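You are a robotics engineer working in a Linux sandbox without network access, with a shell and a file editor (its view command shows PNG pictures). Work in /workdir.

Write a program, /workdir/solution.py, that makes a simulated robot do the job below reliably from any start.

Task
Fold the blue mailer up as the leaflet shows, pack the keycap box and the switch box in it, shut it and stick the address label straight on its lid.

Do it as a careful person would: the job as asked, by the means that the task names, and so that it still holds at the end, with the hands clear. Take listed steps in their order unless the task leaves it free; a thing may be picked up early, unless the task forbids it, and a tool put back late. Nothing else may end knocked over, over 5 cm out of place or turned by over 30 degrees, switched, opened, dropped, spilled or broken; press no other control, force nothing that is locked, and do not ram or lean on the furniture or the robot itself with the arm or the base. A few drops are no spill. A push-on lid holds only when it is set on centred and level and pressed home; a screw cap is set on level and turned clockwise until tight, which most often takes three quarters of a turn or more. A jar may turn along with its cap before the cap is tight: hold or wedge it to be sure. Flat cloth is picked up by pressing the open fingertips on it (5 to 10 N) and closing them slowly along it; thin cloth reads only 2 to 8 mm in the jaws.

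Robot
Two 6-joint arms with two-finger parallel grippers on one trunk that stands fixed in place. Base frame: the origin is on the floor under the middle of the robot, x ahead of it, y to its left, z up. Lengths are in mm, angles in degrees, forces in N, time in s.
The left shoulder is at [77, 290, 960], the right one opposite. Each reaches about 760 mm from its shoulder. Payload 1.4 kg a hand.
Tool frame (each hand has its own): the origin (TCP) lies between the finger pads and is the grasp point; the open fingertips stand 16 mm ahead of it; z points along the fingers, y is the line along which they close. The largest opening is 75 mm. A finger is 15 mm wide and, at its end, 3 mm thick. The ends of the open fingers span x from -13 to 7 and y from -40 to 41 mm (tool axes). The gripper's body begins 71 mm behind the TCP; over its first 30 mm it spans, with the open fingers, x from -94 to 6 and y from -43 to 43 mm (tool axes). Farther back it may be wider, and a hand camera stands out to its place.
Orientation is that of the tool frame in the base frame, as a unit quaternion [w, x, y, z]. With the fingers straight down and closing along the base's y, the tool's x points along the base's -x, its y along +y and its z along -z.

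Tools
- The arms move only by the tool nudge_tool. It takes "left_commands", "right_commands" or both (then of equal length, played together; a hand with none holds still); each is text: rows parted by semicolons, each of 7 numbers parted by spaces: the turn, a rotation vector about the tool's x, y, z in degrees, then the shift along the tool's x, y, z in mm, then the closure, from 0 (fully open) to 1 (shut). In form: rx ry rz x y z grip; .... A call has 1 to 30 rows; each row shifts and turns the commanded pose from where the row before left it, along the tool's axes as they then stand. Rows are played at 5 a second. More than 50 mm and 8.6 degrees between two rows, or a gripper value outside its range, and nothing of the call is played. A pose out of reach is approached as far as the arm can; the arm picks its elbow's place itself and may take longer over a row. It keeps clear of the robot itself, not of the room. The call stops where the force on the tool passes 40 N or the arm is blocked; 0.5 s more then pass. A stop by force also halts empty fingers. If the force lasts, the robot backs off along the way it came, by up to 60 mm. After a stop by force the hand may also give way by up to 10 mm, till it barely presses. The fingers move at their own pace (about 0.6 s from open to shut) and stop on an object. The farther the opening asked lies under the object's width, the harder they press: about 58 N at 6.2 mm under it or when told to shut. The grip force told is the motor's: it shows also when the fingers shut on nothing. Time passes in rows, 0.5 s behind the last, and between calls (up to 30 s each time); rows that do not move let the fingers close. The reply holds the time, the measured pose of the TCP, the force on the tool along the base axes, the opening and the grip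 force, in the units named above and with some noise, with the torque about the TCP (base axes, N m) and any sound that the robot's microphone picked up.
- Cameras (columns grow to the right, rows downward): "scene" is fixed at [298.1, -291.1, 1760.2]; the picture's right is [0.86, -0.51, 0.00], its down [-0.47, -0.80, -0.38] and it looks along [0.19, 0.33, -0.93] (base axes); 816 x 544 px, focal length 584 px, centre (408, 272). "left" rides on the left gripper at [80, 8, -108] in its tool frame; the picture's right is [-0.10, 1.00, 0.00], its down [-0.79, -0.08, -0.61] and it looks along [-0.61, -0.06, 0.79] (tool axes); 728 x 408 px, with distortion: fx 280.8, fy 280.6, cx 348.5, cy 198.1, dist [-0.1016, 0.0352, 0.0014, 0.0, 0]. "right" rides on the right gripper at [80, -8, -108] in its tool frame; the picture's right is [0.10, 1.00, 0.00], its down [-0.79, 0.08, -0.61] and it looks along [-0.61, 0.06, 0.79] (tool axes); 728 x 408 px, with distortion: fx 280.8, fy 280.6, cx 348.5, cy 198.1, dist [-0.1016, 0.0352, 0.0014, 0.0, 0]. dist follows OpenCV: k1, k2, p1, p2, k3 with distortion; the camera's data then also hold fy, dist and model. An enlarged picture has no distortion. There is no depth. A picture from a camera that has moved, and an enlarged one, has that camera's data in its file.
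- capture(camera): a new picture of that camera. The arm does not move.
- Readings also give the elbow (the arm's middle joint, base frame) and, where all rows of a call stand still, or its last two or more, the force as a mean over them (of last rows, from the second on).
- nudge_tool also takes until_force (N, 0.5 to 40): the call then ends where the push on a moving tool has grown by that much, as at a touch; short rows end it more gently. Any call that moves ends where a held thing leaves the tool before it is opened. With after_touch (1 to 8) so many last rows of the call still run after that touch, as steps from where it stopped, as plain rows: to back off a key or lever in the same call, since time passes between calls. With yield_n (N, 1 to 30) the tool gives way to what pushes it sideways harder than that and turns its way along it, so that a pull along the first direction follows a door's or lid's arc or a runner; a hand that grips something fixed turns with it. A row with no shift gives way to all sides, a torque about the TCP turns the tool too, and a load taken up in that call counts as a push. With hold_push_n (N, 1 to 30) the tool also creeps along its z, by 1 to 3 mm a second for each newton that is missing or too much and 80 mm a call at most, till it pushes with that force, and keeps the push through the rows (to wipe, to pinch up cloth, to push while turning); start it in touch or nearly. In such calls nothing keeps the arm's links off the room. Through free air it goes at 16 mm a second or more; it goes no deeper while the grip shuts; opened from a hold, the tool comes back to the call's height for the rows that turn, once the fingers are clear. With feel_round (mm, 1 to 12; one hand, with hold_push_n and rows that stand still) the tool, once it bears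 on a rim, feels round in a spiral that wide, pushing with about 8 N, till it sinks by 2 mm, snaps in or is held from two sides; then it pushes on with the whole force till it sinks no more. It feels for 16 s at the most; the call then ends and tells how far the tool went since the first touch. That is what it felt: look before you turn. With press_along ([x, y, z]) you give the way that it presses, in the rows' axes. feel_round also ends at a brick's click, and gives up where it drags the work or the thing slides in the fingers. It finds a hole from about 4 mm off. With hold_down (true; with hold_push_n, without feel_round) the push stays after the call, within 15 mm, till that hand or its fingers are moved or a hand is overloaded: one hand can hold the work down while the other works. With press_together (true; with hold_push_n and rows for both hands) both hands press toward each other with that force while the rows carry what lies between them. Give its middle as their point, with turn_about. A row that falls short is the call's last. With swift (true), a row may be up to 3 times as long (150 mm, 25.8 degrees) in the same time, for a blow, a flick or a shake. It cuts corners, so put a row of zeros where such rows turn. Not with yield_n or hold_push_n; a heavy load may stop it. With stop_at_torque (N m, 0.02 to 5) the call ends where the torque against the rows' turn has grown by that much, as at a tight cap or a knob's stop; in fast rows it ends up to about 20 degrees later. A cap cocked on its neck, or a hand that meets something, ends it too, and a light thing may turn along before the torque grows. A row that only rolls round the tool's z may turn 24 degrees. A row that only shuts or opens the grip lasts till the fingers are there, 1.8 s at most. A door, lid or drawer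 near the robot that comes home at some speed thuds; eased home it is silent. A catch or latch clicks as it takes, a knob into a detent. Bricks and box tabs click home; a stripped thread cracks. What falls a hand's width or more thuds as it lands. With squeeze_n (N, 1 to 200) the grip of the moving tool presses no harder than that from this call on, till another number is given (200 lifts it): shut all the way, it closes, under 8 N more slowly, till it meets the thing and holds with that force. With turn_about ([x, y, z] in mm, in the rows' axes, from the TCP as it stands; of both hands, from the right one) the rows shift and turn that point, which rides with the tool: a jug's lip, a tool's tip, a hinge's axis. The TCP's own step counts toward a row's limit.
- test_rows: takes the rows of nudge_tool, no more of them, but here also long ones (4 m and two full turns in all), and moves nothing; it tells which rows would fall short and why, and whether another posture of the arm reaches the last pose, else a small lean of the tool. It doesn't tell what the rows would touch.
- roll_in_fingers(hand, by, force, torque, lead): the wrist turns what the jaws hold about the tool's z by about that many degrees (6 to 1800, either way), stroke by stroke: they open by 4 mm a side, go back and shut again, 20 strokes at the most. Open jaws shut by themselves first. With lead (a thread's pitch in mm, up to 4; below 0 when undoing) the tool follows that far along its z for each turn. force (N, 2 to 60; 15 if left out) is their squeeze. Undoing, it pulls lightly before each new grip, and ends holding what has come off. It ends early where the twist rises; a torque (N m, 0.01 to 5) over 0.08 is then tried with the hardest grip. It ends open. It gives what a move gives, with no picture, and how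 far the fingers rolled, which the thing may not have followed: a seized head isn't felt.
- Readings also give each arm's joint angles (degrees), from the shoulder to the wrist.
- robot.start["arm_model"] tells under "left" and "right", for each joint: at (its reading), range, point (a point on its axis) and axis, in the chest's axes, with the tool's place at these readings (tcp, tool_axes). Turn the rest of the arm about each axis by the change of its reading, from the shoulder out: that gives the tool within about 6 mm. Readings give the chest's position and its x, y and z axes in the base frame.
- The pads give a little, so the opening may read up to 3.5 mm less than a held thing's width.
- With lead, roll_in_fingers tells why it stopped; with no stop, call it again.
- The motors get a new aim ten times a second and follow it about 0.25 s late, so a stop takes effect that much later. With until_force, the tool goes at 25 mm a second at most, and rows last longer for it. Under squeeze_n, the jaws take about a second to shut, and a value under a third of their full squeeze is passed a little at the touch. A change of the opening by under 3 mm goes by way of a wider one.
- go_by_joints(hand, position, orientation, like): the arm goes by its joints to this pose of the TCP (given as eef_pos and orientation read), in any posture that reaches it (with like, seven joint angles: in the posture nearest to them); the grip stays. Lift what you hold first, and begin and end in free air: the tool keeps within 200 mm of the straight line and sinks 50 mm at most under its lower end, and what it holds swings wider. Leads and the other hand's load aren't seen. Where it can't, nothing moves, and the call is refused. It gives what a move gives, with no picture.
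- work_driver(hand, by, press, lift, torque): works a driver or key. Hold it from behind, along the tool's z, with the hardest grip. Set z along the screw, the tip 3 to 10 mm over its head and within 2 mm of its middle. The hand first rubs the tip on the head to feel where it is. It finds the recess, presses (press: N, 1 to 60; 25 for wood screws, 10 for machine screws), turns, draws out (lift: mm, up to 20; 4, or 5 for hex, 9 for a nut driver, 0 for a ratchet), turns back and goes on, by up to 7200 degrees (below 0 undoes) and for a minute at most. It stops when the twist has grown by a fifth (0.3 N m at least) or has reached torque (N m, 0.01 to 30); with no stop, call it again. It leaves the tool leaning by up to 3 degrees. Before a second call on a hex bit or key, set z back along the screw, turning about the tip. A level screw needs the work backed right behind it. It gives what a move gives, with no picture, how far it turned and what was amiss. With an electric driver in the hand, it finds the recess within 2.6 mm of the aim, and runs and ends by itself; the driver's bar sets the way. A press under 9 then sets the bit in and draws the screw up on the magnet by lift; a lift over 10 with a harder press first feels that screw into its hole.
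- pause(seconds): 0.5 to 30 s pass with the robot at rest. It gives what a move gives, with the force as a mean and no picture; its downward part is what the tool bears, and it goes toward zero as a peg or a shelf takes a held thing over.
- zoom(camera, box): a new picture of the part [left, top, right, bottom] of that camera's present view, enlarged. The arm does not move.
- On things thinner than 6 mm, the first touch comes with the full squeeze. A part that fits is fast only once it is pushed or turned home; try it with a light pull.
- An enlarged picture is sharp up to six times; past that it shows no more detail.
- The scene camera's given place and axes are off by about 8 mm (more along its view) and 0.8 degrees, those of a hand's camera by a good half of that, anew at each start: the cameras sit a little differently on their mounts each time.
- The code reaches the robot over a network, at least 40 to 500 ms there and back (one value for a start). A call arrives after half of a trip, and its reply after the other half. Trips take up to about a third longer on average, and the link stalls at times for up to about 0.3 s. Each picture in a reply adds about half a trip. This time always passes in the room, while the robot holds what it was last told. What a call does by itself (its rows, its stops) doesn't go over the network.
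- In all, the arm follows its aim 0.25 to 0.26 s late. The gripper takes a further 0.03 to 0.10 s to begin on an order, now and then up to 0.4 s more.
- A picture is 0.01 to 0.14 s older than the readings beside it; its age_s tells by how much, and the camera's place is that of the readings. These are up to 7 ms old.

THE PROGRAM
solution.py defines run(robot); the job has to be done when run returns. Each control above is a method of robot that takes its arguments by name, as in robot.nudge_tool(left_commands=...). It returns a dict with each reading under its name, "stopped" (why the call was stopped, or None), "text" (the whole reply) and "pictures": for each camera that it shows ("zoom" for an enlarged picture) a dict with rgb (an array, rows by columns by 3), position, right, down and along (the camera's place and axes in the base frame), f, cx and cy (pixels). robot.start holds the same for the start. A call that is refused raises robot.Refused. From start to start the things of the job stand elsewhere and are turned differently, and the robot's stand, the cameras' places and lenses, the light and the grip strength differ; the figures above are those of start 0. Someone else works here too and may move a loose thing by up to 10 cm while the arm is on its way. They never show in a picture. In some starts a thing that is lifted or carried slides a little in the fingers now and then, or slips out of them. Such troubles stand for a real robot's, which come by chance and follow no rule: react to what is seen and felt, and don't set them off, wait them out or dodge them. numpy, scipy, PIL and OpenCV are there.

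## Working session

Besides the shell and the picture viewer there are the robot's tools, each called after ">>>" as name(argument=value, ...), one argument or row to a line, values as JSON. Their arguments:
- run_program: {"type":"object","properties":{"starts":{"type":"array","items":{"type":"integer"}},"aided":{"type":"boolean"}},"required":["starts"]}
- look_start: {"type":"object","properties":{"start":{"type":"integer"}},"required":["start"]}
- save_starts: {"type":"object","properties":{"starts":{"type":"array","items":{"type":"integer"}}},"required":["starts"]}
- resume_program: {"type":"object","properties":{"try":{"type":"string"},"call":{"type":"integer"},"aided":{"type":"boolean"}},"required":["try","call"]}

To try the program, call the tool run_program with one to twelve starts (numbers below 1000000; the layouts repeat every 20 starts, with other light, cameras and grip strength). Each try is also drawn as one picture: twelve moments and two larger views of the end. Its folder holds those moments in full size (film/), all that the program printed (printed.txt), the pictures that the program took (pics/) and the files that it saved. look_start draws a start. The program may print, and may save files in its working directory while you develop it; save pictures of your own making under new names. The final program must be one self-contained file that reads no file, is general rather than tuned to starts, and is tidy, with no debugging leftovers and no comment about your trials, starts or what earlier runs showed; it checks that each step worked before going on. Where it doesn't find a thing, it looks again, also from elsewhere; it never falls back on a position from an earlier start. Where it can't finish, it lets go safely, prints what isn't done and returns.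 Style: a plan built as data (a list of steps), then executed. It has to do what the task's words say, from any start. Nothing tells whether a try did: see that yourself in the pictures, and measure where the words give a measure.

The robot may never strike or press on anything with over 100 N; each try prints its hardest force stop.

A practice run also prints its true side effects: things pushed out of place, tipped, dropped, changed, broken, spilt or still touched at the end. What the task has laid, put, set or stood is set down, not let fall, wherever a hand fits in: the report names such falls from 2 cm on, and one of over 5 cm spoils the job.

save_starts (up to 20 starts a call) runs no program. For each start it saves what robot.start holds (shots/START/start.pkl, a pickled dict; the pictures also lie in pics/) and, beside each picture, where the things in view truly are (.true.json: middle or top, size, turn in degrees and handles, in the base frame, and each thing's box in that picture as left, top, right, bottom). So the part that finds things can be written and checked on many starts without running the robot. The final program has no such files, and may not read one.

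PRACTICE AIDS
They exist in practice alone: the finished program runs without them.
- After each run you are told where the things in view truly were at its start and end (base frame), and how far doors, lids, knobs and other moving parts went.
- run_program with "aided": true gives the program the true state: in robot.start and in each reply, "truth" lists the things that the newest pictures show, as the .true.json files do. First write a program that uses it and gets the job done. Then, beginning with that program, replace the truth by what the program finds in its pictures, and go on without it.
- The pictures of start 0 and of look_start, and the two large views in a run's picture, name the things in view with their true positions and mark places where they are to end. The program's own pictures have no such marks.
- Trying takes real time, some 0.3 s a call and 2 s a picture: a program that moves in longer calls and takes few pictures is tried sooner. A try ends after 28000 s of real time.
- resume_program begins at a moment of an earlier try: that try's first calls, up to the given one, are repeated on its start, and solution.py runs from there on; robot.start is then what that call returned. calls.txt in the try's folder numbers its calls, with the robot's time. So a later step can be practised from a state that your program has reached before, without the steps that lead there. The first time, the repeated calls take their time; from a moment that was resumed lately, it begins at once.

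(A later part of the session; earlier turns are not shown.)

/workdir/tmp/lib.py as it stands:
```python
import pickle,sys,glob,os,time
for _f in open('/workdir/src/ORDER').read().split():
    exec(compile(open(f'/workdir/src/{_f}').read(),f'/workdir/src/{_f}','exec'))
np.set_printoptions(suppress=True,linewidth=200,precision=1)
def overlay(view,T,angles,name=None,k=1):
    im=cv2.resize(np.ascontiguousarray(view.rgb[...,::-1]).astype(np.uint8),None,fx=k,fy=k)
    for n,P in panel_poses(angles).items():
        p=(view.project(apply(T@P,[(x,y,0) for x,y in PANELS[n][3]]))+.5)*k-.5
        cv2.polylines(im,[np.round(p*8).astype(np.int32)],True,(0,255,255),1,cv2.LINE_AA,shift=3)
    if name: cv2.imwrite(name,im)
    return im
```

```bash
cd /workdir && B=134 W=190 ./sum; for d in runs/134_*; do echo "$d $(sed -n '/^## 19/,/^## 21/p' $d/log.txt | grep -E 'chose' | tail -1) $(grep '     label' $d/log.txt | sed 's/.*rel//')"; done; RAW=1 W=380 C=4 python3 tmp/lk.py $(for s in 95 81 88 89 82 63 64 85 92 53 76 78; do echo 134_$s:-1; done)
```

```text
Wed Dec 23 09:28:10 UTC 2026
134_start53: ## 23 DONE call 571 t 1199.9 cpu 140
      TROUBLE 18 Trouble("the lid isn't shut") ['shut:raise Trouble("the lid isn\'t shut")']
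      TROUBLE 18 Trouble("the right hand didn't get hold of the card") ['shut:side = self.tuck_in()', 'tuck_in:self.bring(work(side))', 'bring:self.shift(work, site.place)']
134_start63: ## 23 DONE call 482 t 972.0 cpu 94
134_start64: ## 23 DONE call 494 t 897.6 cpu 98
134_start76: ## 23 DONE call 487 t 964.7 cpu 86
134_start78: ## 23 DONE call 542 t 1084.0 cpu 119
      TROUBLE 13 Trouble("the keycap box isn't where it was") ['pack:self.pick_box(name, side, frame, lean)', 'pick_box:self.approach_box(name, side, aim.but(45', 'approach_box:raise Trouble(f"the
134_start81: ## 23 DONE call 558 t 1123.9 cpu 127
      ! 275 ["left hand out of reach, approached as far as the arm can: row 3 (row 3: the arm would meet the robot's body; short by 15.0 mm and 1.0 degrees)"]
      ! 300 ['heard: click', 'stopped in row 7 (right hand): the arm was blocked; the commanded pose is now the measured one']
      TROUBLE 16 Trouble('the wing sprang back') ['fold_wing:self.confirm(other, [wing], 84, "the win', 'confirm:raise Trouble(complaint)']
      TROUBLE 17 Trouble('the wing sprang back') ['fold_wing:self.confirm(other, [wing], 84, "the win', 'confirm:raise Trouble(complaint)']
134_start82: ## 4 bend the front wall's edge up call 35 t 42.7 cpu 4
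      TROUBLE 4 NoRoom() ['bend_flap:tilt, x, side = self.choose(work, tilts,', "ch2:def ch2(b,*a,**k): r=ch(b,*a,**k);say(' ", 'choose:raise NoRoom']
      TROUBLE 4 Trouble("the left hand can't get there") ['recover:self.make_room()', 'make_room:return self.bend_flap(*TUCK_BENDING)', 'bend_flap:self.bring(work(tilt, x, side))']
      TROUBLE 4 NoRoom() ['bend_flap:tilt, x, side = self.choose(work, tilts,', "ch2:def ch2(b,*a,**k): r=ch(b,*a,**k);say(' ", 'choose:raise NoRoom']
      TROUBLE 4 Trouble("the left hand can't get there") ['recover:self.make_room()', 'make_room:return self.bend_flap(*TUCK_BENDING)', 'bend_flap:self.bring(work(tilt, x, side))']
      TROUBLE 4 NoRoom() ['bend_flap:tilt, x, side = self.choose(work, tilts,', "ch2:def ch2(b,*a,**k): r=ch(b,*a,**k);say(' ", 'choose:raise NoRoom']
      TROUBLE 4 Trouble("the left hand can't get there") ['recover:self.make_room()', 'make_room:return self.bend_flap(*TUCK_BENDING)', 'bend_flap:self.bring(work(tilt, x, side))']
      TROUBLE 4 NoRoom() ['bend_flap:tilt, x, side = self.choose(work, tilts,', "ch2:def ch2(b,*a,**k): r=ch(b,*a,**k);say(' ", 'choose:raise NoRoom']
      TROUBLE 4 Trouble("the left hand can't get there") ['recover:self.make_room()', 'make_room:return self.bend_flap(*TUCK_BENDING)', 'bend_flap:self.bring(work(tilt, x, side))']
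134_start85: ## 23 DONE call 481 t 856.8 cpu 94
134_start88: ## 23 DONE call 570 t 1089.9 cpu 140
      ! 107 ['stopped in row 27 (left hand): the arm was blocked; the commanded pose is now the measured one']
      ! 142 ['stopped in row 4 (left hand): the force on the tool passed its limit at 40 N (the readings are from after the stop); the commanded pose is now the measured one']
      TROUBLE 6 Stopped('the left arm was stopped (stopped in row 4 (left hand): the force on the tool passed its limit at 40 N (the readings are from after the stop); the commanded pose is now th
      TROUBLE 7 NoRoom() ['lift_lid:side = self.lead_lid(0, 7, 2)', 'lead_lid:self.bring([], tuck_hold(side, self.beli', 'bring:self.shift(work, site.place)']
134_start89: ## 23 DONE call 641 t 1158.9 cpu 161
      ! 214 ['right hand out of reach, approached as far as the arm can: row 11 (row 11: the arm would meet the other arm; short by 14.0 mm and 3.0 degrees)']
      ! 216 ['right hand out of reach, approached as far as the arm can: row 6 (row 6: the arm would meet the other arm; short by 4.0 mm and 1.0 degrees)']
      TROUBLE 8 Stopped('the right arm was stopped (out of reach)') ['raise_back:side = self.lead_lid(4, 11, 9)', 'lead_lid:self.stroke(side, [aim.but() for aim in ', 'stroke:self.move(side, [aim.
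      ! 363 ["left hand out of reach, approached as far as the arm can: row 11 (row 11: the arm would meet the robot's body; short by 6.0 mm and 21.0 degrees)"]
      TROUBLE 13 Stopped('the left arm was stopped (out of reach)') ['pack:self.grip_for(name, half, slides=0)', 'grip_for:self.bring([])', 'bring:self.shift(work, site.place)']
      TROUBLE 13 Trouble("the keycap box isn't where it was") ['pack:self.pick_box(name, side, frame, lean)', 'pick_box:self.approach_box(name, side, aim.but(45', 'approach_box:raise Trouble(f"the
      TROUBLE 16 Trouble('the flap caught on something') ['fold_wing:self.lead(side, sweep, 70)', 'lead:raise Trouble("the flap caught on someth']
      TROUBLE 16 Trouble('the wing sprang back') ['fold_wing:return self.confirm(other, [wing], 84, "', 'confirm:raise Trouble(complaint)']
134_start92: ## 23 DONE call 541 t 928.9 cpu 109
      ! 127 ['stopped in row 1 (right hand): the force on the tool passed its limit at 40 N (the readings are from after the stop); the commanded pose is now the measured one']
      TROUBLE 6 Stopped('the right arm was stopped (stopped in row 1 (right hand): the force on the tool passed its limit at 40 N (the readings are from after the stop); the commanded pose is now 
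134_start95: ## 23 DONE call 726 t 1275.7 cpu 174
      TROUBLE 4 NoRoom() ['bend_flap:tilt, x, side = self.choose(work, tilts,', "ch2:def ch2(b,*a,**k): r=ch(b,*a,**k);say(' ", 'choose:raise NoRoom']
      TROUBLE 5 NoRoom() ['raise_front:camera = self.push_front() if self.angle', 'push_front:self.bring(work(stance, lean, side), bra', 'bring:self.shift(work, site.place)']
      TROUBLE 5 NoRoom() ['raise_front:camera = self.push_front() if self.angle', 'push_front:self.bring(work(stance, lean, side), bra', 'bring:self.shift(work, site.place)']
      TROUBLE 5 Trouble("the right hand can't get there") ['raise_front:camera = self.push_front() if self.angle', 'push_front:self.approach(side, way)', 'approach:self.reach(side, aims)']
      TROUBLE 5 Trouble('the front wall leans out') ['raise_front:self.confirm(camera, ["front"], 73, "the', 'confirm:raise Trouble(complaint)']
      TROUBLE 5 Trouble('the front wall leans out') ['raise_front:self.confirm(camera, ["front"], 73, "the', 'confirm:raise Trouble(complaint)']
      ! 489 ['heard: click', 'stopped in row 7 (left hand): the arm was blocked; the commanded pose is now the measured one']
      TROUBLE 13 Trouble("the keycap box isn't where it was") ['pack:self.pick_box(name, side, frame, lean)', 'pick_box:self.approach_box(name, side, aim.but(45', 'approach_box:raise Trouble(f"the
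runs/134_start53    chose ((90,15,40),('right',-52,10))  20,1,57 -1.0 {'lid': 92, 'front': 90, 'tuck': 87}
runs/134_start63    chose ((110,0,40),('right',-52,10))  22,1,57 0.0 {'front': 87}
runs/134_start64    chose ((90,15,40),('right',-58,10))  21,1,57 1.0 {'lid': 92, 'tuck': 87, 'front': 88}
runs/134_start76    chose ((90,15,40),('right',-58,10))  21,-1,57 -1.0 {'lid': 91, 'tuck': 88, 'front': 89}
runs/134_start78    chose ((110,0,40),('right',-58,10))  25,-2,57 0.0 {'lid': 91, 'front': 89}
runs/134_start81    chose ((90,15,40),('right',-45,20))  22,-5,57 -1.0 {}
runs/134_start82  
runs/134_start85    chose ((110,0,40),('right',-58,10))  19,-5,57 0.0 {'lid': 91, 'tuck': 88, 'front': 89}
runs/134_start88    chose ((90,15,40),('right',-58,0))  21,-3,57 -1.0 {'front': 89}
runs/134_start89    chose ((90,15,40),('right',-58,-20))  16,-0,57 0.0 {'lid': 92, 'front': 89}
runs/134_start92    chose ((110,0,40),('right',-58,-10))  27,-6,57 0.0 {'lid': 91, 'tuck': 88, 'front': 89}
runs/134_start95    chose ((90,15,40),('left',-58,10))  26,0,56 0.0 {'front': 89}
```

View /workdir/tmp/a.png

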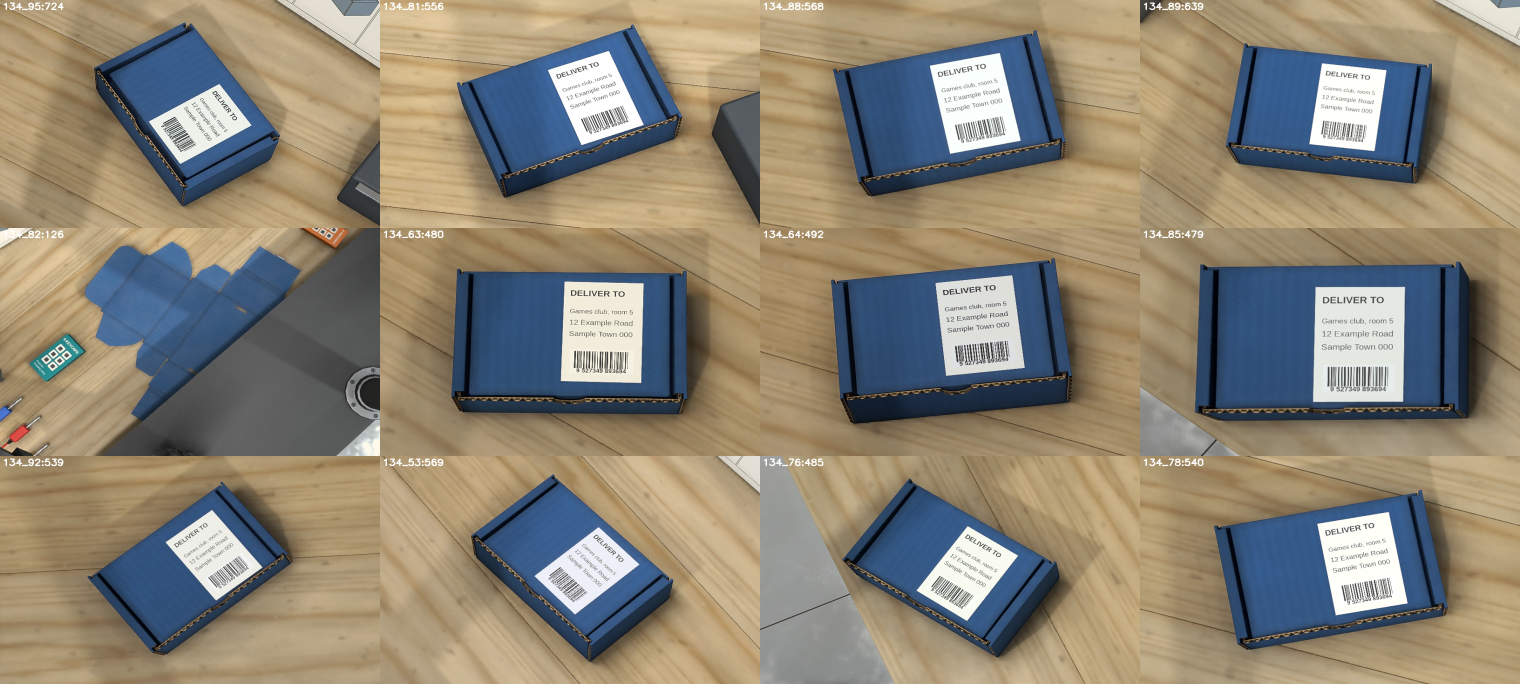

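```bash
cd /workdir && cat src/ORDER && wc -l src/* && head -c 29000 src/job.py
```

```text
kin.py model.py vision.py find.py belief.py room.py motion.py strokes.py bench.py job.py
     1 src/ORDER
   141 src/belief.py
   389 src/bench.py
   140 src/find.py
   816 src/job.py
   121 src/kin.py
    87 src/model.py
   221 src/motion.py
   187 src/room.py
   269 src/strokes.py
   209 src/vision.py
  2581 total


# ---------------------------------------------------------------- the steps

LOOSE = [*BOXES, "label"]
TUCK_BENDING = ("tuck", 48, (40, 30))
LID_OUTCOMES = [{"lid": angle, "tuck": 88 if angle > 60 else 66} for angle in (90, 72, 55, 38, 20)]


def box_block(name, top):
    size = BOXES[name][0]
    return Block(top @ pose(p=(0, 0, -size[2] / 2)), size)


def feeder_block(label):
    return Block(label @ pose(p=(0, LABEL_TO_FEEDER, -FEEDER[2] / 2)), FEEDER)


def while_held(side, aims, hold):
    """The work of making a stroke while the other hand has a hold."""
    return [(side, aims, hold.aim), (hold.side, hold.way, None)]


def label_work(pin, grip):
    side, laying = grip[0], label_laying(*grip)
    return [(side, laying + [laying[-1].but(-40 * Y)], None), (OTHER[side], label_hold(OTHER[side], pin).way, laying[-1])]


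class Job(Bench):
    """The steps of the job. Each raises Trouble unless it has seen, heard or felt that it worked."""

    def __init__(self, robot):
        super().__init__(robot)
        self.cramped = False
        self.side_views = {}    # pictures that show what each parked arm hides
        self.shut_site = self.labelling = self.label_site = None

    def attempt(self, name, step, arguments, again=False):
        """Try a step once; gives whether it worked."""
        try:
            if again:
                self.recover()
            step(self, *arguments)
        except (Trouble, self.robot.Refused) as trouble:
            self.cramped = isinstance(trouble, NoRoom)
            print(f"Could not {name}: {trouble}.")
            return False
        finally:
            self.berth = NO_LOAD
        self.doubts, self.least_room, self.shyness = [{}], LEAST_ROOM, 0.0
        return True

    def recover(self):
        """Get ready to try a step again."""
        self.belief.loosen("mailer", (10, 10, 4))
        if "clutter" in self.things and not self.locate():
            raise Trouble("the mailer can't be made out")
        self.doubts, view = [{}], self.picture("scene")
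        for name in self.things.keys() & LOOSE:
            self.spot(name, view)
        if self.cramped:
            self.make_room()

    def make_room(self):
        """A flat blank gets its tuck flap stood up, by which it can be turned. Else the boxes are set aside, and less room must do."""
        with contextlib.suppress(NoRoom):
            if self.angle("front") < 60 and self.angle("tuck") < 40:
                return self.bend_flap(*TUCK_BENDING)
        self.least_room = max(self.least_room - 3, 4 * LEAST_ROOM - self.shyness)
        try:
            self.clear_boxes(150)
        except Trouble:
            self.berth = NO_LOAD
            self.let_go()

    def find_blank(self):
        for side in SIGN:
            self.reset(side, self.parking[side])
        view = self.picture("scene")
        T, _ = find_mailer(view, self.camera(view), standing(WORKSPACE), {}, 320, np.arange(-180, 180, 4))
        self.belief.expect("mailer", site_of(T), (8, 8, 3))
        if not self.look("scene"):
            raise Trouble("the flat mailer isn't in sight")
        self.survey(view)

    def spot(self, name, view, site=WORKSPACE):
        """Note where a box or the label is, if a picture shows it round a site; gives whether it does."""
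        if name in BOXES:
            top, match = find_box(view, self.camera(view), standing(site, BOXES[name][0][2]), name, 450)
            found = {name: box_block(name, top)} if match > 0.6 else {}
        else:
            label, match = find_label(view, self.camera(view), standing(site, FEEDER[2]), 420, np.arange(-180, 180, 6), True)
            found = {"feeder": feeder_block(label), name: Block(label, (*LABEL, 10))} if match > 0.72 else {}
        self.things.update(found)
        return bool(found)

    def survey(self, view=None):
        """Find what else stands on the table."""
        view = view or self.picture("scene")
        for other in self.side_views.values():
            view.fill_in(other)
        for name in LOOSE:
            self.spot(name, view)
        panels = [apply(self.belief.mailer(), EDGES[name][0]) for name in PANELS]
        things = [thing.corners() for name, thing in self.things.items() if name != "clutter"]
        self.things["clutter"] = Clutter(view, self.camera(view), panels, things)

    def find_things(self):
        """Survey the table anew, search for what is hidden, and slide boxes off the blank."""
        self.survey()
        hidden = [name for name in LOOSE if name not in self.things]
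        for name in hidden:
            if name in BOXES:
                self.sight_box(name)
            else:
                self.sight_label()
        if hidden:
            self.let_go()
            self.survey()
        for _ in range(2):
            self.clear_boxes(8)

    def sight_fingertips(self, side):
        """Hold the open fingertips over the blank till the hand's camera sees them plainly."""
        for y, lean, azimuth in itertools.product((50, 0), (-8, 8, 22), (90, 60, 120, 20)):
            sight = 60 * np.tan(np.radians(31 + lean))
            aim = hand(side, (sight * sin(azimuth), y - sight * cos(azimuth), 60), (azimuth, 0, lean), JAWS)
            if self.margin(side, [aim], self.belief.mailer()) > 10:
                self.reach(side, [aim])
                if self.see_fingertips(side):
                    return
                self.look(side)
                self.belief.loosen(side + " mount", (1, 1, 1, 0.1, 0.1, 0.1))
        raise Trouble(f"the {side} hand's camera doesn't see the fingertips")

    def calibrate(self, side):
        """Look at the blank from several sides, to learn where the hand truly is."""
        self.sight_fingertips(side)
        self.side_views[side] = self.picture("scene")
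        stances = itertools.product((-60, -15, 30, 75, 120), (-28, 0, 30), (-8, 15, 42))
        poses = np.array([self.belief.mailer() @ hand(side, (0, 60, 0), stance).back(100).T for stance in stances])
        joints, room = inverse(side, poses)[0], self.margin(side, [Aim(np.eye(4), JAWS)], poses)
        novelty = np.where(np.minimum(room, clearance(arm_balls(side, joints, JAWS), [TABLE]) - 15) > 12, 1000.0, -1)
        looks = int(self.look(side))
        for _ in range(10):
            novelty = np.minimum(novelty, np.linalg.norm((joints - self.arms[side].q) * (1, 1, 1, 1, 1.5, 0.4), axis=1))
            self.reach(side, [Aim(np.eye(4), JAWS)], poses[novelty.argmax()])
            looks += self.look(side)
            if looks > 5:
                return self.park(side)
        raise Trouble(f"the {side} hand's camera didn't see enough")

    def handles(self):
        """The holds by which the mailer can be moved as it now is: grips if there is room for one, else fingertips pressed on it."""
        grips = [wall_hold(side) for side in SIGN if self.angle("front") > 60]
        grips += [tuck_hold(side, self.belief.angles()) for side in SIGN if self.angle("front") <= 60 and self.angle("tuck") > 40]
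        grips += [lid_hold(side, lean, self.belief.angles()) for side in SIGN for lean in LID_LEANS
                  if self.angle("back") > 62 and self.angle(side + " wing") < 30]
        grips += [tuck_end_hold(side, lean, self.belief.angles()) for side in SIGN for lean in TUCK_LEANS
                  if "back" in self.belief.locked and self.angle("lid") < 30 < self.angle("tuck")]
        if self.angle("lid") > 75:
            return [top_hold(side) for side, arm in self.arms.items() if not len(arm.load)]
        if any(self.angle("back") > 30 or self.margin(grip.side, grip.way, self.belief.mailer()) > 0 for grip in grips):
            return grips
        return [floor_hold(side) for side in SIGN]

    def rate(self, work, *choices, dragged=False):
        """The best score that a site has for some work, and the arguments, one of each choice, that give it."""
        best, chosen = -40.0, None
        for arguments in itertools.product(*choices):
            site = self.site_for(work(*arguments), dragged, best + 1)
            if site:
                best, chosen = site.score, arguments
        return best, chosen

    def choose(self, work, *choices):
        """The arguments with which some work is best done; earlier ones count for more."""
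        _, chosen = self.rate(work, *choices, dragged=not any(self.exits.values()) and self.handles()[0].force > 0)
        if chosen is None:
            raise NoRoom
        return chosen

    def shift(self, work, place):
        """Move the mailer to a site for some work; in two stages if no handle can be reached both here and there."""
        def move(handle, work):
            self.take_hold(handle)
            self.carry(handle.side, work + [(handle.side, handle.way, None)])
            self.leave(handle.side, handle.aim.opening)

        handles, frames = self.handles(), np.array([self.belief.mailer(), standing(place)])
        rooms = np.array([self.margin(handle.side, handle.way, frames) for handle in handles]).clip(max=16)
        for i in np.argsort(-rooms.min(1), kind="stable"):
            handle = handles[i]
            if rooms[i, 0] > self.least_room and self.site_for(work + [(handle.side, handle.way, None)], handle.force > 0):
                return move(handle, work)
        first, last = (handles[i] for i in (rooms + rooms[:, ::-1] / 20).argmax(0))
        move(first, [(last.side, last.way, None)])
        move(last, work)

    def bring(self, work, hold=None):
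        """Move the mailer to where there is room for some work, and take a hold on it there. Gives whether it had to be moved."""
        work = work + ([(hold.side, hold.way, None)] if hold else [])
        now, handles = self.belief.mailer(), self.handles()
        site = self.site_for(work, handles[0].force > 0)
        if not site:
            raise NoRoom
        carries = hold and any(np.allclose(hold.aim.T, handle.aim.T) for handle in handles) and self.margin(hold.side, hold.way, now) > 3
        elsewhere = not np.allclose(site.place, site_of(now))
        if elsewhere and not carries:
            self.shift(work, site.place)
        if hold:
            self.take_hold(hold)
        if carries:
            self.carry(hold.side, work)
        return elsewhere

    def bend_flap(self, flap, enough, tilts):
        """Nip a flap between its edge and its crease and lever it up, a little higher each time."""
        def work(tilt, x, side):
            return [(side, nip_landing(side, flap, x)[::3] + [nip(side, flap, x, tilt)], None)]

        manners = itertools.cycle(((-5, 12), (-4, 10), (-5.5, 14), (-4.5, 8), (-3.3, 12), (-6.5, 12)))
        slant, squeeze = next(manners)
        for count in range(20):
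            before = self.angle(flap)
            if before >= enough:
                return
            if not count or self.site_for(work(tilt, x, side), stay=True).room < self.least_room:
                tilt, x, side = self.choose(work, tilts, (25, -25), SIGN)
                self.bring(work(tilt, x, side))
                self.approach(side, nip_landing(side, flap, x))
            landing, levering = nip_landing(side, flap, x, slant), nip_levering(side, flap, x, slant, tilt)
            self.reach(side, landing + levering[::5])
            self.exits[side] = [(0, 0, 0), (0, 0, 55)]
            self.stroke(side, landing, 100)
            if before < 12:
                self.grasp(side, levering[0], squeeze, 44)
            with contextlib.suppress(Stopped):
                self.pinch(side, levering, squeeze)
            opening = min(self.arms[side].opening + 10, JAWS)
            self.stroke(side, [levering[-1].but(3 * Z, opening), levering[-1].but(15 * Z, opening), landing[0]], 150)
            self.exits[side] = []
            self.belief.loosen(flap, 10)
            self.inspect(side, [flap])
            if self.angle(flap) < before + 3:
                slant, squeeze = next(manners)
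        raise Trouble("the flap doesn't stay up")

    def push_front(self):
        """Push the front wall in as far as it goes, so that it springs back to upright. Gives the hand that pushed."""
        def work(stance, lean, side):
            return while_held(side, front_push(side, lean, now)[::2], braced_hold(OTHER[side], stance))

        now = self.angle("front")
        stance, lean, side = self.choose(work, ((15, 48, 5), (0, 36, -5)), (16, 28), SIGN)
        way = front_push(side, lean, now)
        self.bring(work(stance, lean, side), braced_hold(OTHER[side], stance))
        self.approach(side, way)
        self.doubts = [{"front": angle} for angle in (20, 40, 60, 80)]
        self.belief.expect("front", 82, 6)
        self.stroke(side, way[:-4], 50)
        for aim in way[-4:]:
            self.stroke(side, [aim], 50)
        self.wait(6)
        self.stroke(side, [way[-5].but(-4 * Y), way[-5].but((0, -20, 45))], 300)
        self.leave(OTHER[side])
        return side

    def raise_front(self):
        """Stand the front wall up, and see how far the side flaps have bent its ears back; they bend both alike."""
        camera = self.push_front() if self.angle("front") < 73 else "left"
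        self.confirm(camera, ["front"], 73, "the front wall leans out")
        self.unshade(self.card(), 0.02)
        ears = [side + " front ear" for side in SIGN]
        self.look("scene", ears)
        for ear in ears:
            self.belief.expect(ear, min(map(self.angle, ears)), 2)

    def lead_lid(self, first, last, seconds):
        """Lead the lid by its tuck flap along a part of its arc, keep it there and come back with it."""
        def work(stance, lean, side, first=first, last=last):
            return while_held(side, lid_arc(side, lean)[last:first:-2], flap_hold(OTHER[side], stance))

        def gripping(side):
            return [(side, tuck_hold(side, self.belief.angles()).way, None)]

        choices = ((0, 32, 22), (0, 32, -5)), (3, 18)
        side = next((side for side, arm in self.arms.items() if self.exits[side] and not arm.aim.force.any()), None)
        if not side:
            side = max(SIGN, key=lambda side: self.rate(gripping, [side])[0] + self.rate(work, *choices, [side], [4], [11])[0])
            self.bring([], tuck_hold(side, self.belief.angles()))
        stance, lean, _ = self.choose(work, *choices, [side])
        arc = lid_arc(side, lean)
        self.carry(side, work(stance, lean, side))
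        self.take_hold(flap_hold(OTHER[side], stance))
        self.doubts = [{"back": back, "lid": 4, "tuck": tuck} for back in (0, 20, 40, 60, 80) for tuck in (10, 50)]
        with contextlib.suppress(Stopped):
            self.stroke(side, arc[first:last + 1], 100)
        self.wait(seconds)
        self.stroke(side, [aim.but() for aim in arc[last - 1:last // 2:-1]], 150)
        return side

    def lift_lid(self):
        """Bend the back wall till the lid stays clear of the table."""
        side = self.lead_lid(0, 7, 2)
        for crease, angle, spread in (("back", 58, 5), ("lid", 3, 4), ("tuck", 47, 5)):
            self.belief.expect(crease, angle, spread)
        self.park(OTHER[side])

    def raise_back(self):
        """Lead the lid over to the front as far as it goes, so that the back wall springs back to upright."""
        side = self.lead_lid(4, 11, 9)
        self.exits[side] = [(0, 0, 0), (0, -22, 55)]
        self.leave(side)
        for crease, angle, spread in (("back", 80, 5), ("lid", 6, 4), ("tuck", 12, 10)):
            self.belief.expect(crease, angle, spread)
        self.leave(OTHER[side])
        self.peer(side, apply(self.belief.mailer(), (0, 0, 70)))
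        self.confirm(side, ["back"], 74, "the back wall leans out")

    def fold_ears(self, side):
        """Sweep the ears of one side in, while the other hand holds the front wall upright."""
        other = OTHER[side]
        held = wall_grip(other, 88).but(force=(0, 0, -4))
        sweeps = {wall: ear_sweep(side, wall, angle, self.angle(f"{side} {wall} ear")) for wall, angle in (("front", 88), ("back", self.angle("back")))}
        self.bring([(side, sweeps["front"] + sweeps["back"], held)], wall_hold(other))
        self.stroke(other, [held])
        self.belief.expect("front", 88, 2)
        for wall, sweep in sweeps.items():
            ear = f"{side} {wall} ear"
            if self.angle(ear) < 82:
                self.approach(side, sweep)
                self.stroke(side, sweep)
                self.wait(4)
                self.stroke(side, [aim.but() for aim in sweep[-2:3:-1]] + [sweep[4].but(mirrored(side, (30, 0, 50)))], 150)
                self.belief.expect(ear, 90, 8)
                self.belief.loosen("mailer", (2, 2, 1.5))
        self.leave(other)
        self.belief.expect("front", 81, 2)
        self.belief.expect("back", 68, 5)
        self.peer(other, apply(self.belief.mailer(), mirrored(side, (30, 0, 50))))
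        self.confirm(other, [f"{side} {wall} ear" for wall in sweeps], 80, "an ear sprang back")

    def press_home(self, side):
        """Squeeze a rolled side flat, ease the jaws till it swells a little, and slide them down it till its tab is heard to click."""
        clicks = self.clicks
        for count in range(6):
            with contextlib.suppress(Stopped):
                if count:
                    self.pinch(side, [side_grip(side, 11)] * 6, 60)
                    self.stroke(side, [side_grip(side, 11, 14), side_grip(side, 26, 14)])
                tight = self.pinch(side, [side_grip(side, 21)] * 6, 60)
                if tight < 5:
                    break
                for squeeze in (7, 5, 3.5):
                    if self.pinch(side, [side_grip(side, 21)] * 2, squeeze) > tight + 0.25:
                        break
                self.stroke(side, [side_grip(side, height, 0, force) for height, force in ((15, 3), (10, 8), (9, 13), (9, 13), (9, 13))], 40)
            if self.clicks > clicks:
                return
        raise Trouble("the side's tab didn't click home")

    def fold_side(self, side):
        """Tip the mailer by its lid, get under a side's flap, roll it over the ears and push it home."""
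        def held(lean):
            """The lid stays back till the flap is past its wing."""
            back = self.angle("back")
            return lid_grip(other, lean, back, min(self.angle("lid"), 86 - back))

        def upright(lean):
            return lid_grip(other, lean, 89, 11 * first).but(force=-0.5 * Z)

        def straightening(lean):
            return [lid_grip(other, lean, 90, lid) for lid in ((-19, 0) if first else (0,))]

        def work(lean):
            return [(side, under + roll[:-4:2], held(lean)), (side, roll[-5::2] + [side_grip(side, 9, 0, 10)], upright(lean)),
                    (other, [held(lean).placed(side_lifted(side, 13)), upright(lean), *straightening(lean)] + lid_hold(other, lean, self.belief.angles()).way, None)]

        other, creases = OTHER[side], [f"{side} {part}" for part in ("outer", "top", "inner")]
        if creases[0] in self.belief.locked:
            return
        flat, roll = bool(self.angle(side + " outer") < 20), flap_roll(side, self.angle(side + " inner") > 25)
        first, under = "back" not in self.belief.locked, under_flap(side) if flat else [roll[0].back(40)]
        lean, = self.choose(work, LID_LEANS)
        self.bring(work(lean), lid_hold(other, lean, self.belief.angles()))
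        self.reach(side, under)
        if flat:
            self.stroke(other, [held(lean).placed(side_lifted(side, 13))])
            self.stroke(side, under)
        self.stroke(other, [held(lean).but(force=-0.5 * Z)])
        self.doubts = [dict(zip(creases, angles)) for angles in ((3, 1, 1), (40, 2, 2), (53, 47, 57), (90, 81, 99))]
        self.lead(side, under[-1:] + roll[:-4], 60)
        self.stroke(other, [upright(lean)])
        self.stroke(side, roll[-4:], 60)
        self.exits[side] = [(0, 0, 4), (0, -25, 70)]
        self.press_home(side)
        self.doubts = [{}]
        for crease, angle in zip(creases + ["back", side + " front ear", side + " back ear"], (89.6, 83, 96, 90.5, 89.5, 89.5)):
            self.belief.lock(crease, angle)
        self.stroke(other, straightening(lean), 120)
        self.belief.expect("lid", 0, 3)
        self.leave(side)
        self.leave(other)
        self.inspect(side)

    def views_of_table(self, name):
        """Pictures in which a thing may show, each with the site that it looks at: first the scene camera's, then the hands'."""
        self.unshade(apply(standing(WORKSPACE), np.mgrid[-350:351:50, -250:251:50, 0:1].reshape(3, -1).T), 0.05)
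        yield self.picture("scene"), WORKSPACE
        last = [self.things[name].T[:2, 3]] if name in self.things else []
        places = last + [apply(self.belief.mailer(), 140 * Y)[:2], (500, 220), (500, -220), (300, 220), (300, -220)]
        for (x, y), skip in itertools.product(places, (2, 0)):
            side = "left" if y > 0 else "right"
            if self.peer(side, (x, y, TABLE_Z), 200, skip):
                yield self.picture(side), (x, y, -90)

    def sight_box(self, name, moved=False):
        """Find a box. One behind the lid is left to be seen on the way to it; for one that is nowhere, the mailer is moved."""
        raised = np.array([(*point, 30) for point in self.card() if point[2] > TABLE_Z + 65]).reshape(-1, 4)
        for view, site in self.views_of_table(name):
            if self.spot(name, view, site):
                return
            if not moved and name in self.things and shaded(self.camera(view)[:3, 3], self.things[name].corners(), raised).any():
                return
        self.berth = raised[::8] + (0, 0, 0, 30)
        self.bring([])
        raise Trouble(f"the {name} isn't in sight")

    def approach_box(self, name, side, aim, frame):
        """Reach an aim over a box and see from there where the box is."""
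        self.reach(side, [aim.but(opening=70)], frame)
        view = self.picture(side)
        top, match = find_box(view, self.camera(view), standing(site_of(frame), BOXES[name][0][2]), name, 130)
        if match < 0.55 or np.abs(wrap(site_of(top) - site_of(frame))).max() > 20:
            self.sight_box(name, moved=True)
            raise Trouble(f"the {name} isn't where it was")
        self.things[name], self.arms[side].frame = box_block(name, top), standing(site_of(top))

    def box_chart(self, name):
        """A grid of sites round a box, the room that it has at each, and a toll for ending there."""
        now = site_of(self.things[name].T)
        grid, rim = now + SITE_GRID[:, :, 10:11], np.mgrid[-1:2, -2:3, 0:1].reshape(3, -1).T * np.divide(BOXES[name][0], (2, 4, 1))
        points, lengths = apply(standing(grid.reshape(-1, 3), 10), rim), np.linalg.norm(grid - now, axis=-1).ravel()
        gaps = np.min([block.distance(points).min(-1) for block in self.blocks(but=name)] + [self.support(points)], 0)
        return grid, gaps.reshape(grid.shape[:3]), lengths / 20 + 1000 * ((gaps < 12) & (lengths > 1))

    def slide_box(self, name, worth):
        """Drag a box under the fingertips, along a clear way, to the site that is worth most."""
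        def room(hold, sites):
            return self.margin(hold.side, hold.way, standing(sites), blocks=blocks).clip(max=14)

        now, blocks, (grid, gaps, tolls) = site_of(self.things[name].T), self.blocks(but=name), self.box_chart(name)
        sites, start = grid.reshape(-1, 3), cell_of(grid, now)
        stances = itertools.product(range(-90, 181, 30), (0, -20, 20), (0, -20, 20, 40))
        holds = [box_press(side, stance, y) for stance in stances for side in SIGN for y in (0, -15, 15)]
        holds = sorted(holds, key=lambda hold: -room(hold, now) - hold.aim.T[2, 3] / 8)[:24:2]
        charts = [np.where(gaps > min(gaps[start] - 1, 12), room(hold, sites).reshape(gaps.shape), -100) for hold in holds]
        rooms = np.array([narrowest(chart, start, False).clip(max=chart[start]).ravel() for chart in charts])
        row, column = np.unravel_index((np.minimum(rooms, 5 * rooms) + worth(sites) - tolls).argmax(), rooms.shape)
        hold, site = holds[row], sites[column]
        if rooms[row, column] < 3 * self.least_room:
            raise Trouble(f"the {name} can't be reached")
        if not np.allclose(site, now):
            self.park(OTHER[hold.side])
            self.approach_box(name, hold.side, hold.way[0], standing(now))
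            self.close_on(hold)
            self.drag(hold.side, clearest_way(grid, np.minimum(charts[row], gaps - 10), now, site, False))
            self.things[name].T[:3, 3] += site - now
            self.leave(hold.side)
            self.sight_box(name)

    def set_aside(self, name):
        """Lift a box and set it down out of the mailer's way, where it can be picked up again."""
        side, frame, lean = self.grip_for(name, "left")
        grid, _, tolls = self.box_chart(name)
        shifts = grid.reshape(-1, 3) - site_of(self.things[name].T)
        card = np.concatenate([self.card(), apply(standing(USUAL_SITE), card_points({}))])
        away = cdist((frame[:3, 3] + shifts)[:, :2], card[:, :2]).min(1).clip(max=140)
        rooms = self.margin(side, box_picking(side, lean), standing(site_of(frame) + shifts), blocks=self.box_obstacles(name))
        shift = shifts[(away / 4 + 2 * rooms.clip(max=16) - tolls).argmax()]
        if not np.allclose(shift, 0):
            self.pick_box(name, side, frame, lean)
            self.arms[side].origin = self.arms[side].origin.but(shift)
            self.let_go()
            self.sight_box(name)
            self.inspect("scene")

    def clear_boxes(self, distance):
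        """Set those boxes aside that lie within a distance of the mailer."""
        for name in BOXES:
            if name in self.things and not self.is_packed(name) and self.things[name].distance(self.card()).min() < distance:
                self.sight_box(name)
                self.set_aside(name)
        self.berth = NO_LOAD

    def is_packed(self, name):
        corners = apply(inv(self.belief.mailer()) @ self.things[name].T, rectangle(*BOXES[name][0][:2]))
        return (np.abs(corners[:, :2]) < (79, 56)).all()

    def pick_box(self, name, side, frame, lean):
        size, aim, arm = BOXES[name][0], box_grip(side, lean, 70), self.arms[side]
        self.approach_box(name, side, aim.but(45 * Z), frame)
        self.stroke(side, [aim.but(30 * Z), aim], 100)
        self.settle(side)
        if abs(self.grasp(side, aim.but(opening=0), 16, 30) - size[0]) > 4:
            self.stroke(side, [aim, aim.but(45 * Z)], 200)
            raise Trouble(f"the {name} isn't between the jaws")
        arm.load, arm.origin = Block(inv(arm.aim.T) @ self.things.pop(name).T, size).balls(), arm.aim
        self.stroke(side, [aim.but(35 * Z, 0)])

    def put_box(self, name, side, way):
        arm = self.arms[side]
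        self.approach(side, way)
        if arm.opening < BOXES[name][0][0] - 5:
            arm.load = NO_LOAD
            raise Trouble(f"the {name} slipped out")
        self.stroke(side, way)
        self.release(side, arm.frame[:3, :3] @ (0, -15, 80))
        self.belief.loosen("mailer", (6, 6, 3))

    def box_obstacles(self, name, mailer=True):
        """What the hand that picks a box up has to keep clear of. A flat blank isn't in its way."""
        return self.blocks(but=name) if mailer and self.angle("front") > 20 else [self.things[other] for other in self.things if other != name]

    def grip_for(self, name, half, slides=3):
        """The hand, frame and lean with which a box can be picked up. The mailer gives way to that grip; else the box is slid."""
        def rooms(sites, mailer=True):
            blocks = self.box_obstacles(name, mailer)
            return np.array([self.margin(side, box_picking(side, lean), standing(sites + turn * Z), blocks=blocks) for side, turn, lean in grips])

        def best(mailer):
            site = site_of(self.things[name].T)
            side, turn, lean = grips[(rooms(site, mailer).clip(max=15) + rooms(site).clip(max=15) / 20).argmax()]
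            frame = standing(site + turn * Z)
            self.berth = np.concatenate([self.balls(side, aim.placed(frame)) for aim in box_picking(side, lean)])
            return rooms(site, mailer).max(), (side, frame, lean)

        grips = list(itertools.product((half, OTHER[half]), (0, 180), (33, 27, 40)))
        if best(True)[0] < 8 <= best(False)[0]:
            with contextlib.suppress(NoRoom):
                self.bring([])
        for _ in range(slides):
            if best(True)[0] < 8:
                self.slide_box(name, lambda sites: rooms(sites).max(0).clip(max=25))
        room, grip = best(True)
        if slides and room < 0:
            raise Trouble(f"the {name} can't be gripped")
        return grip

    def pack(self, name, half):
        """Lay a box in one half of the mailer."""
        size = BOXES[name][0]
        if name in self.things and not self.is_packed(name):
            self.grip_for(name, half, slides=0)
        s
```

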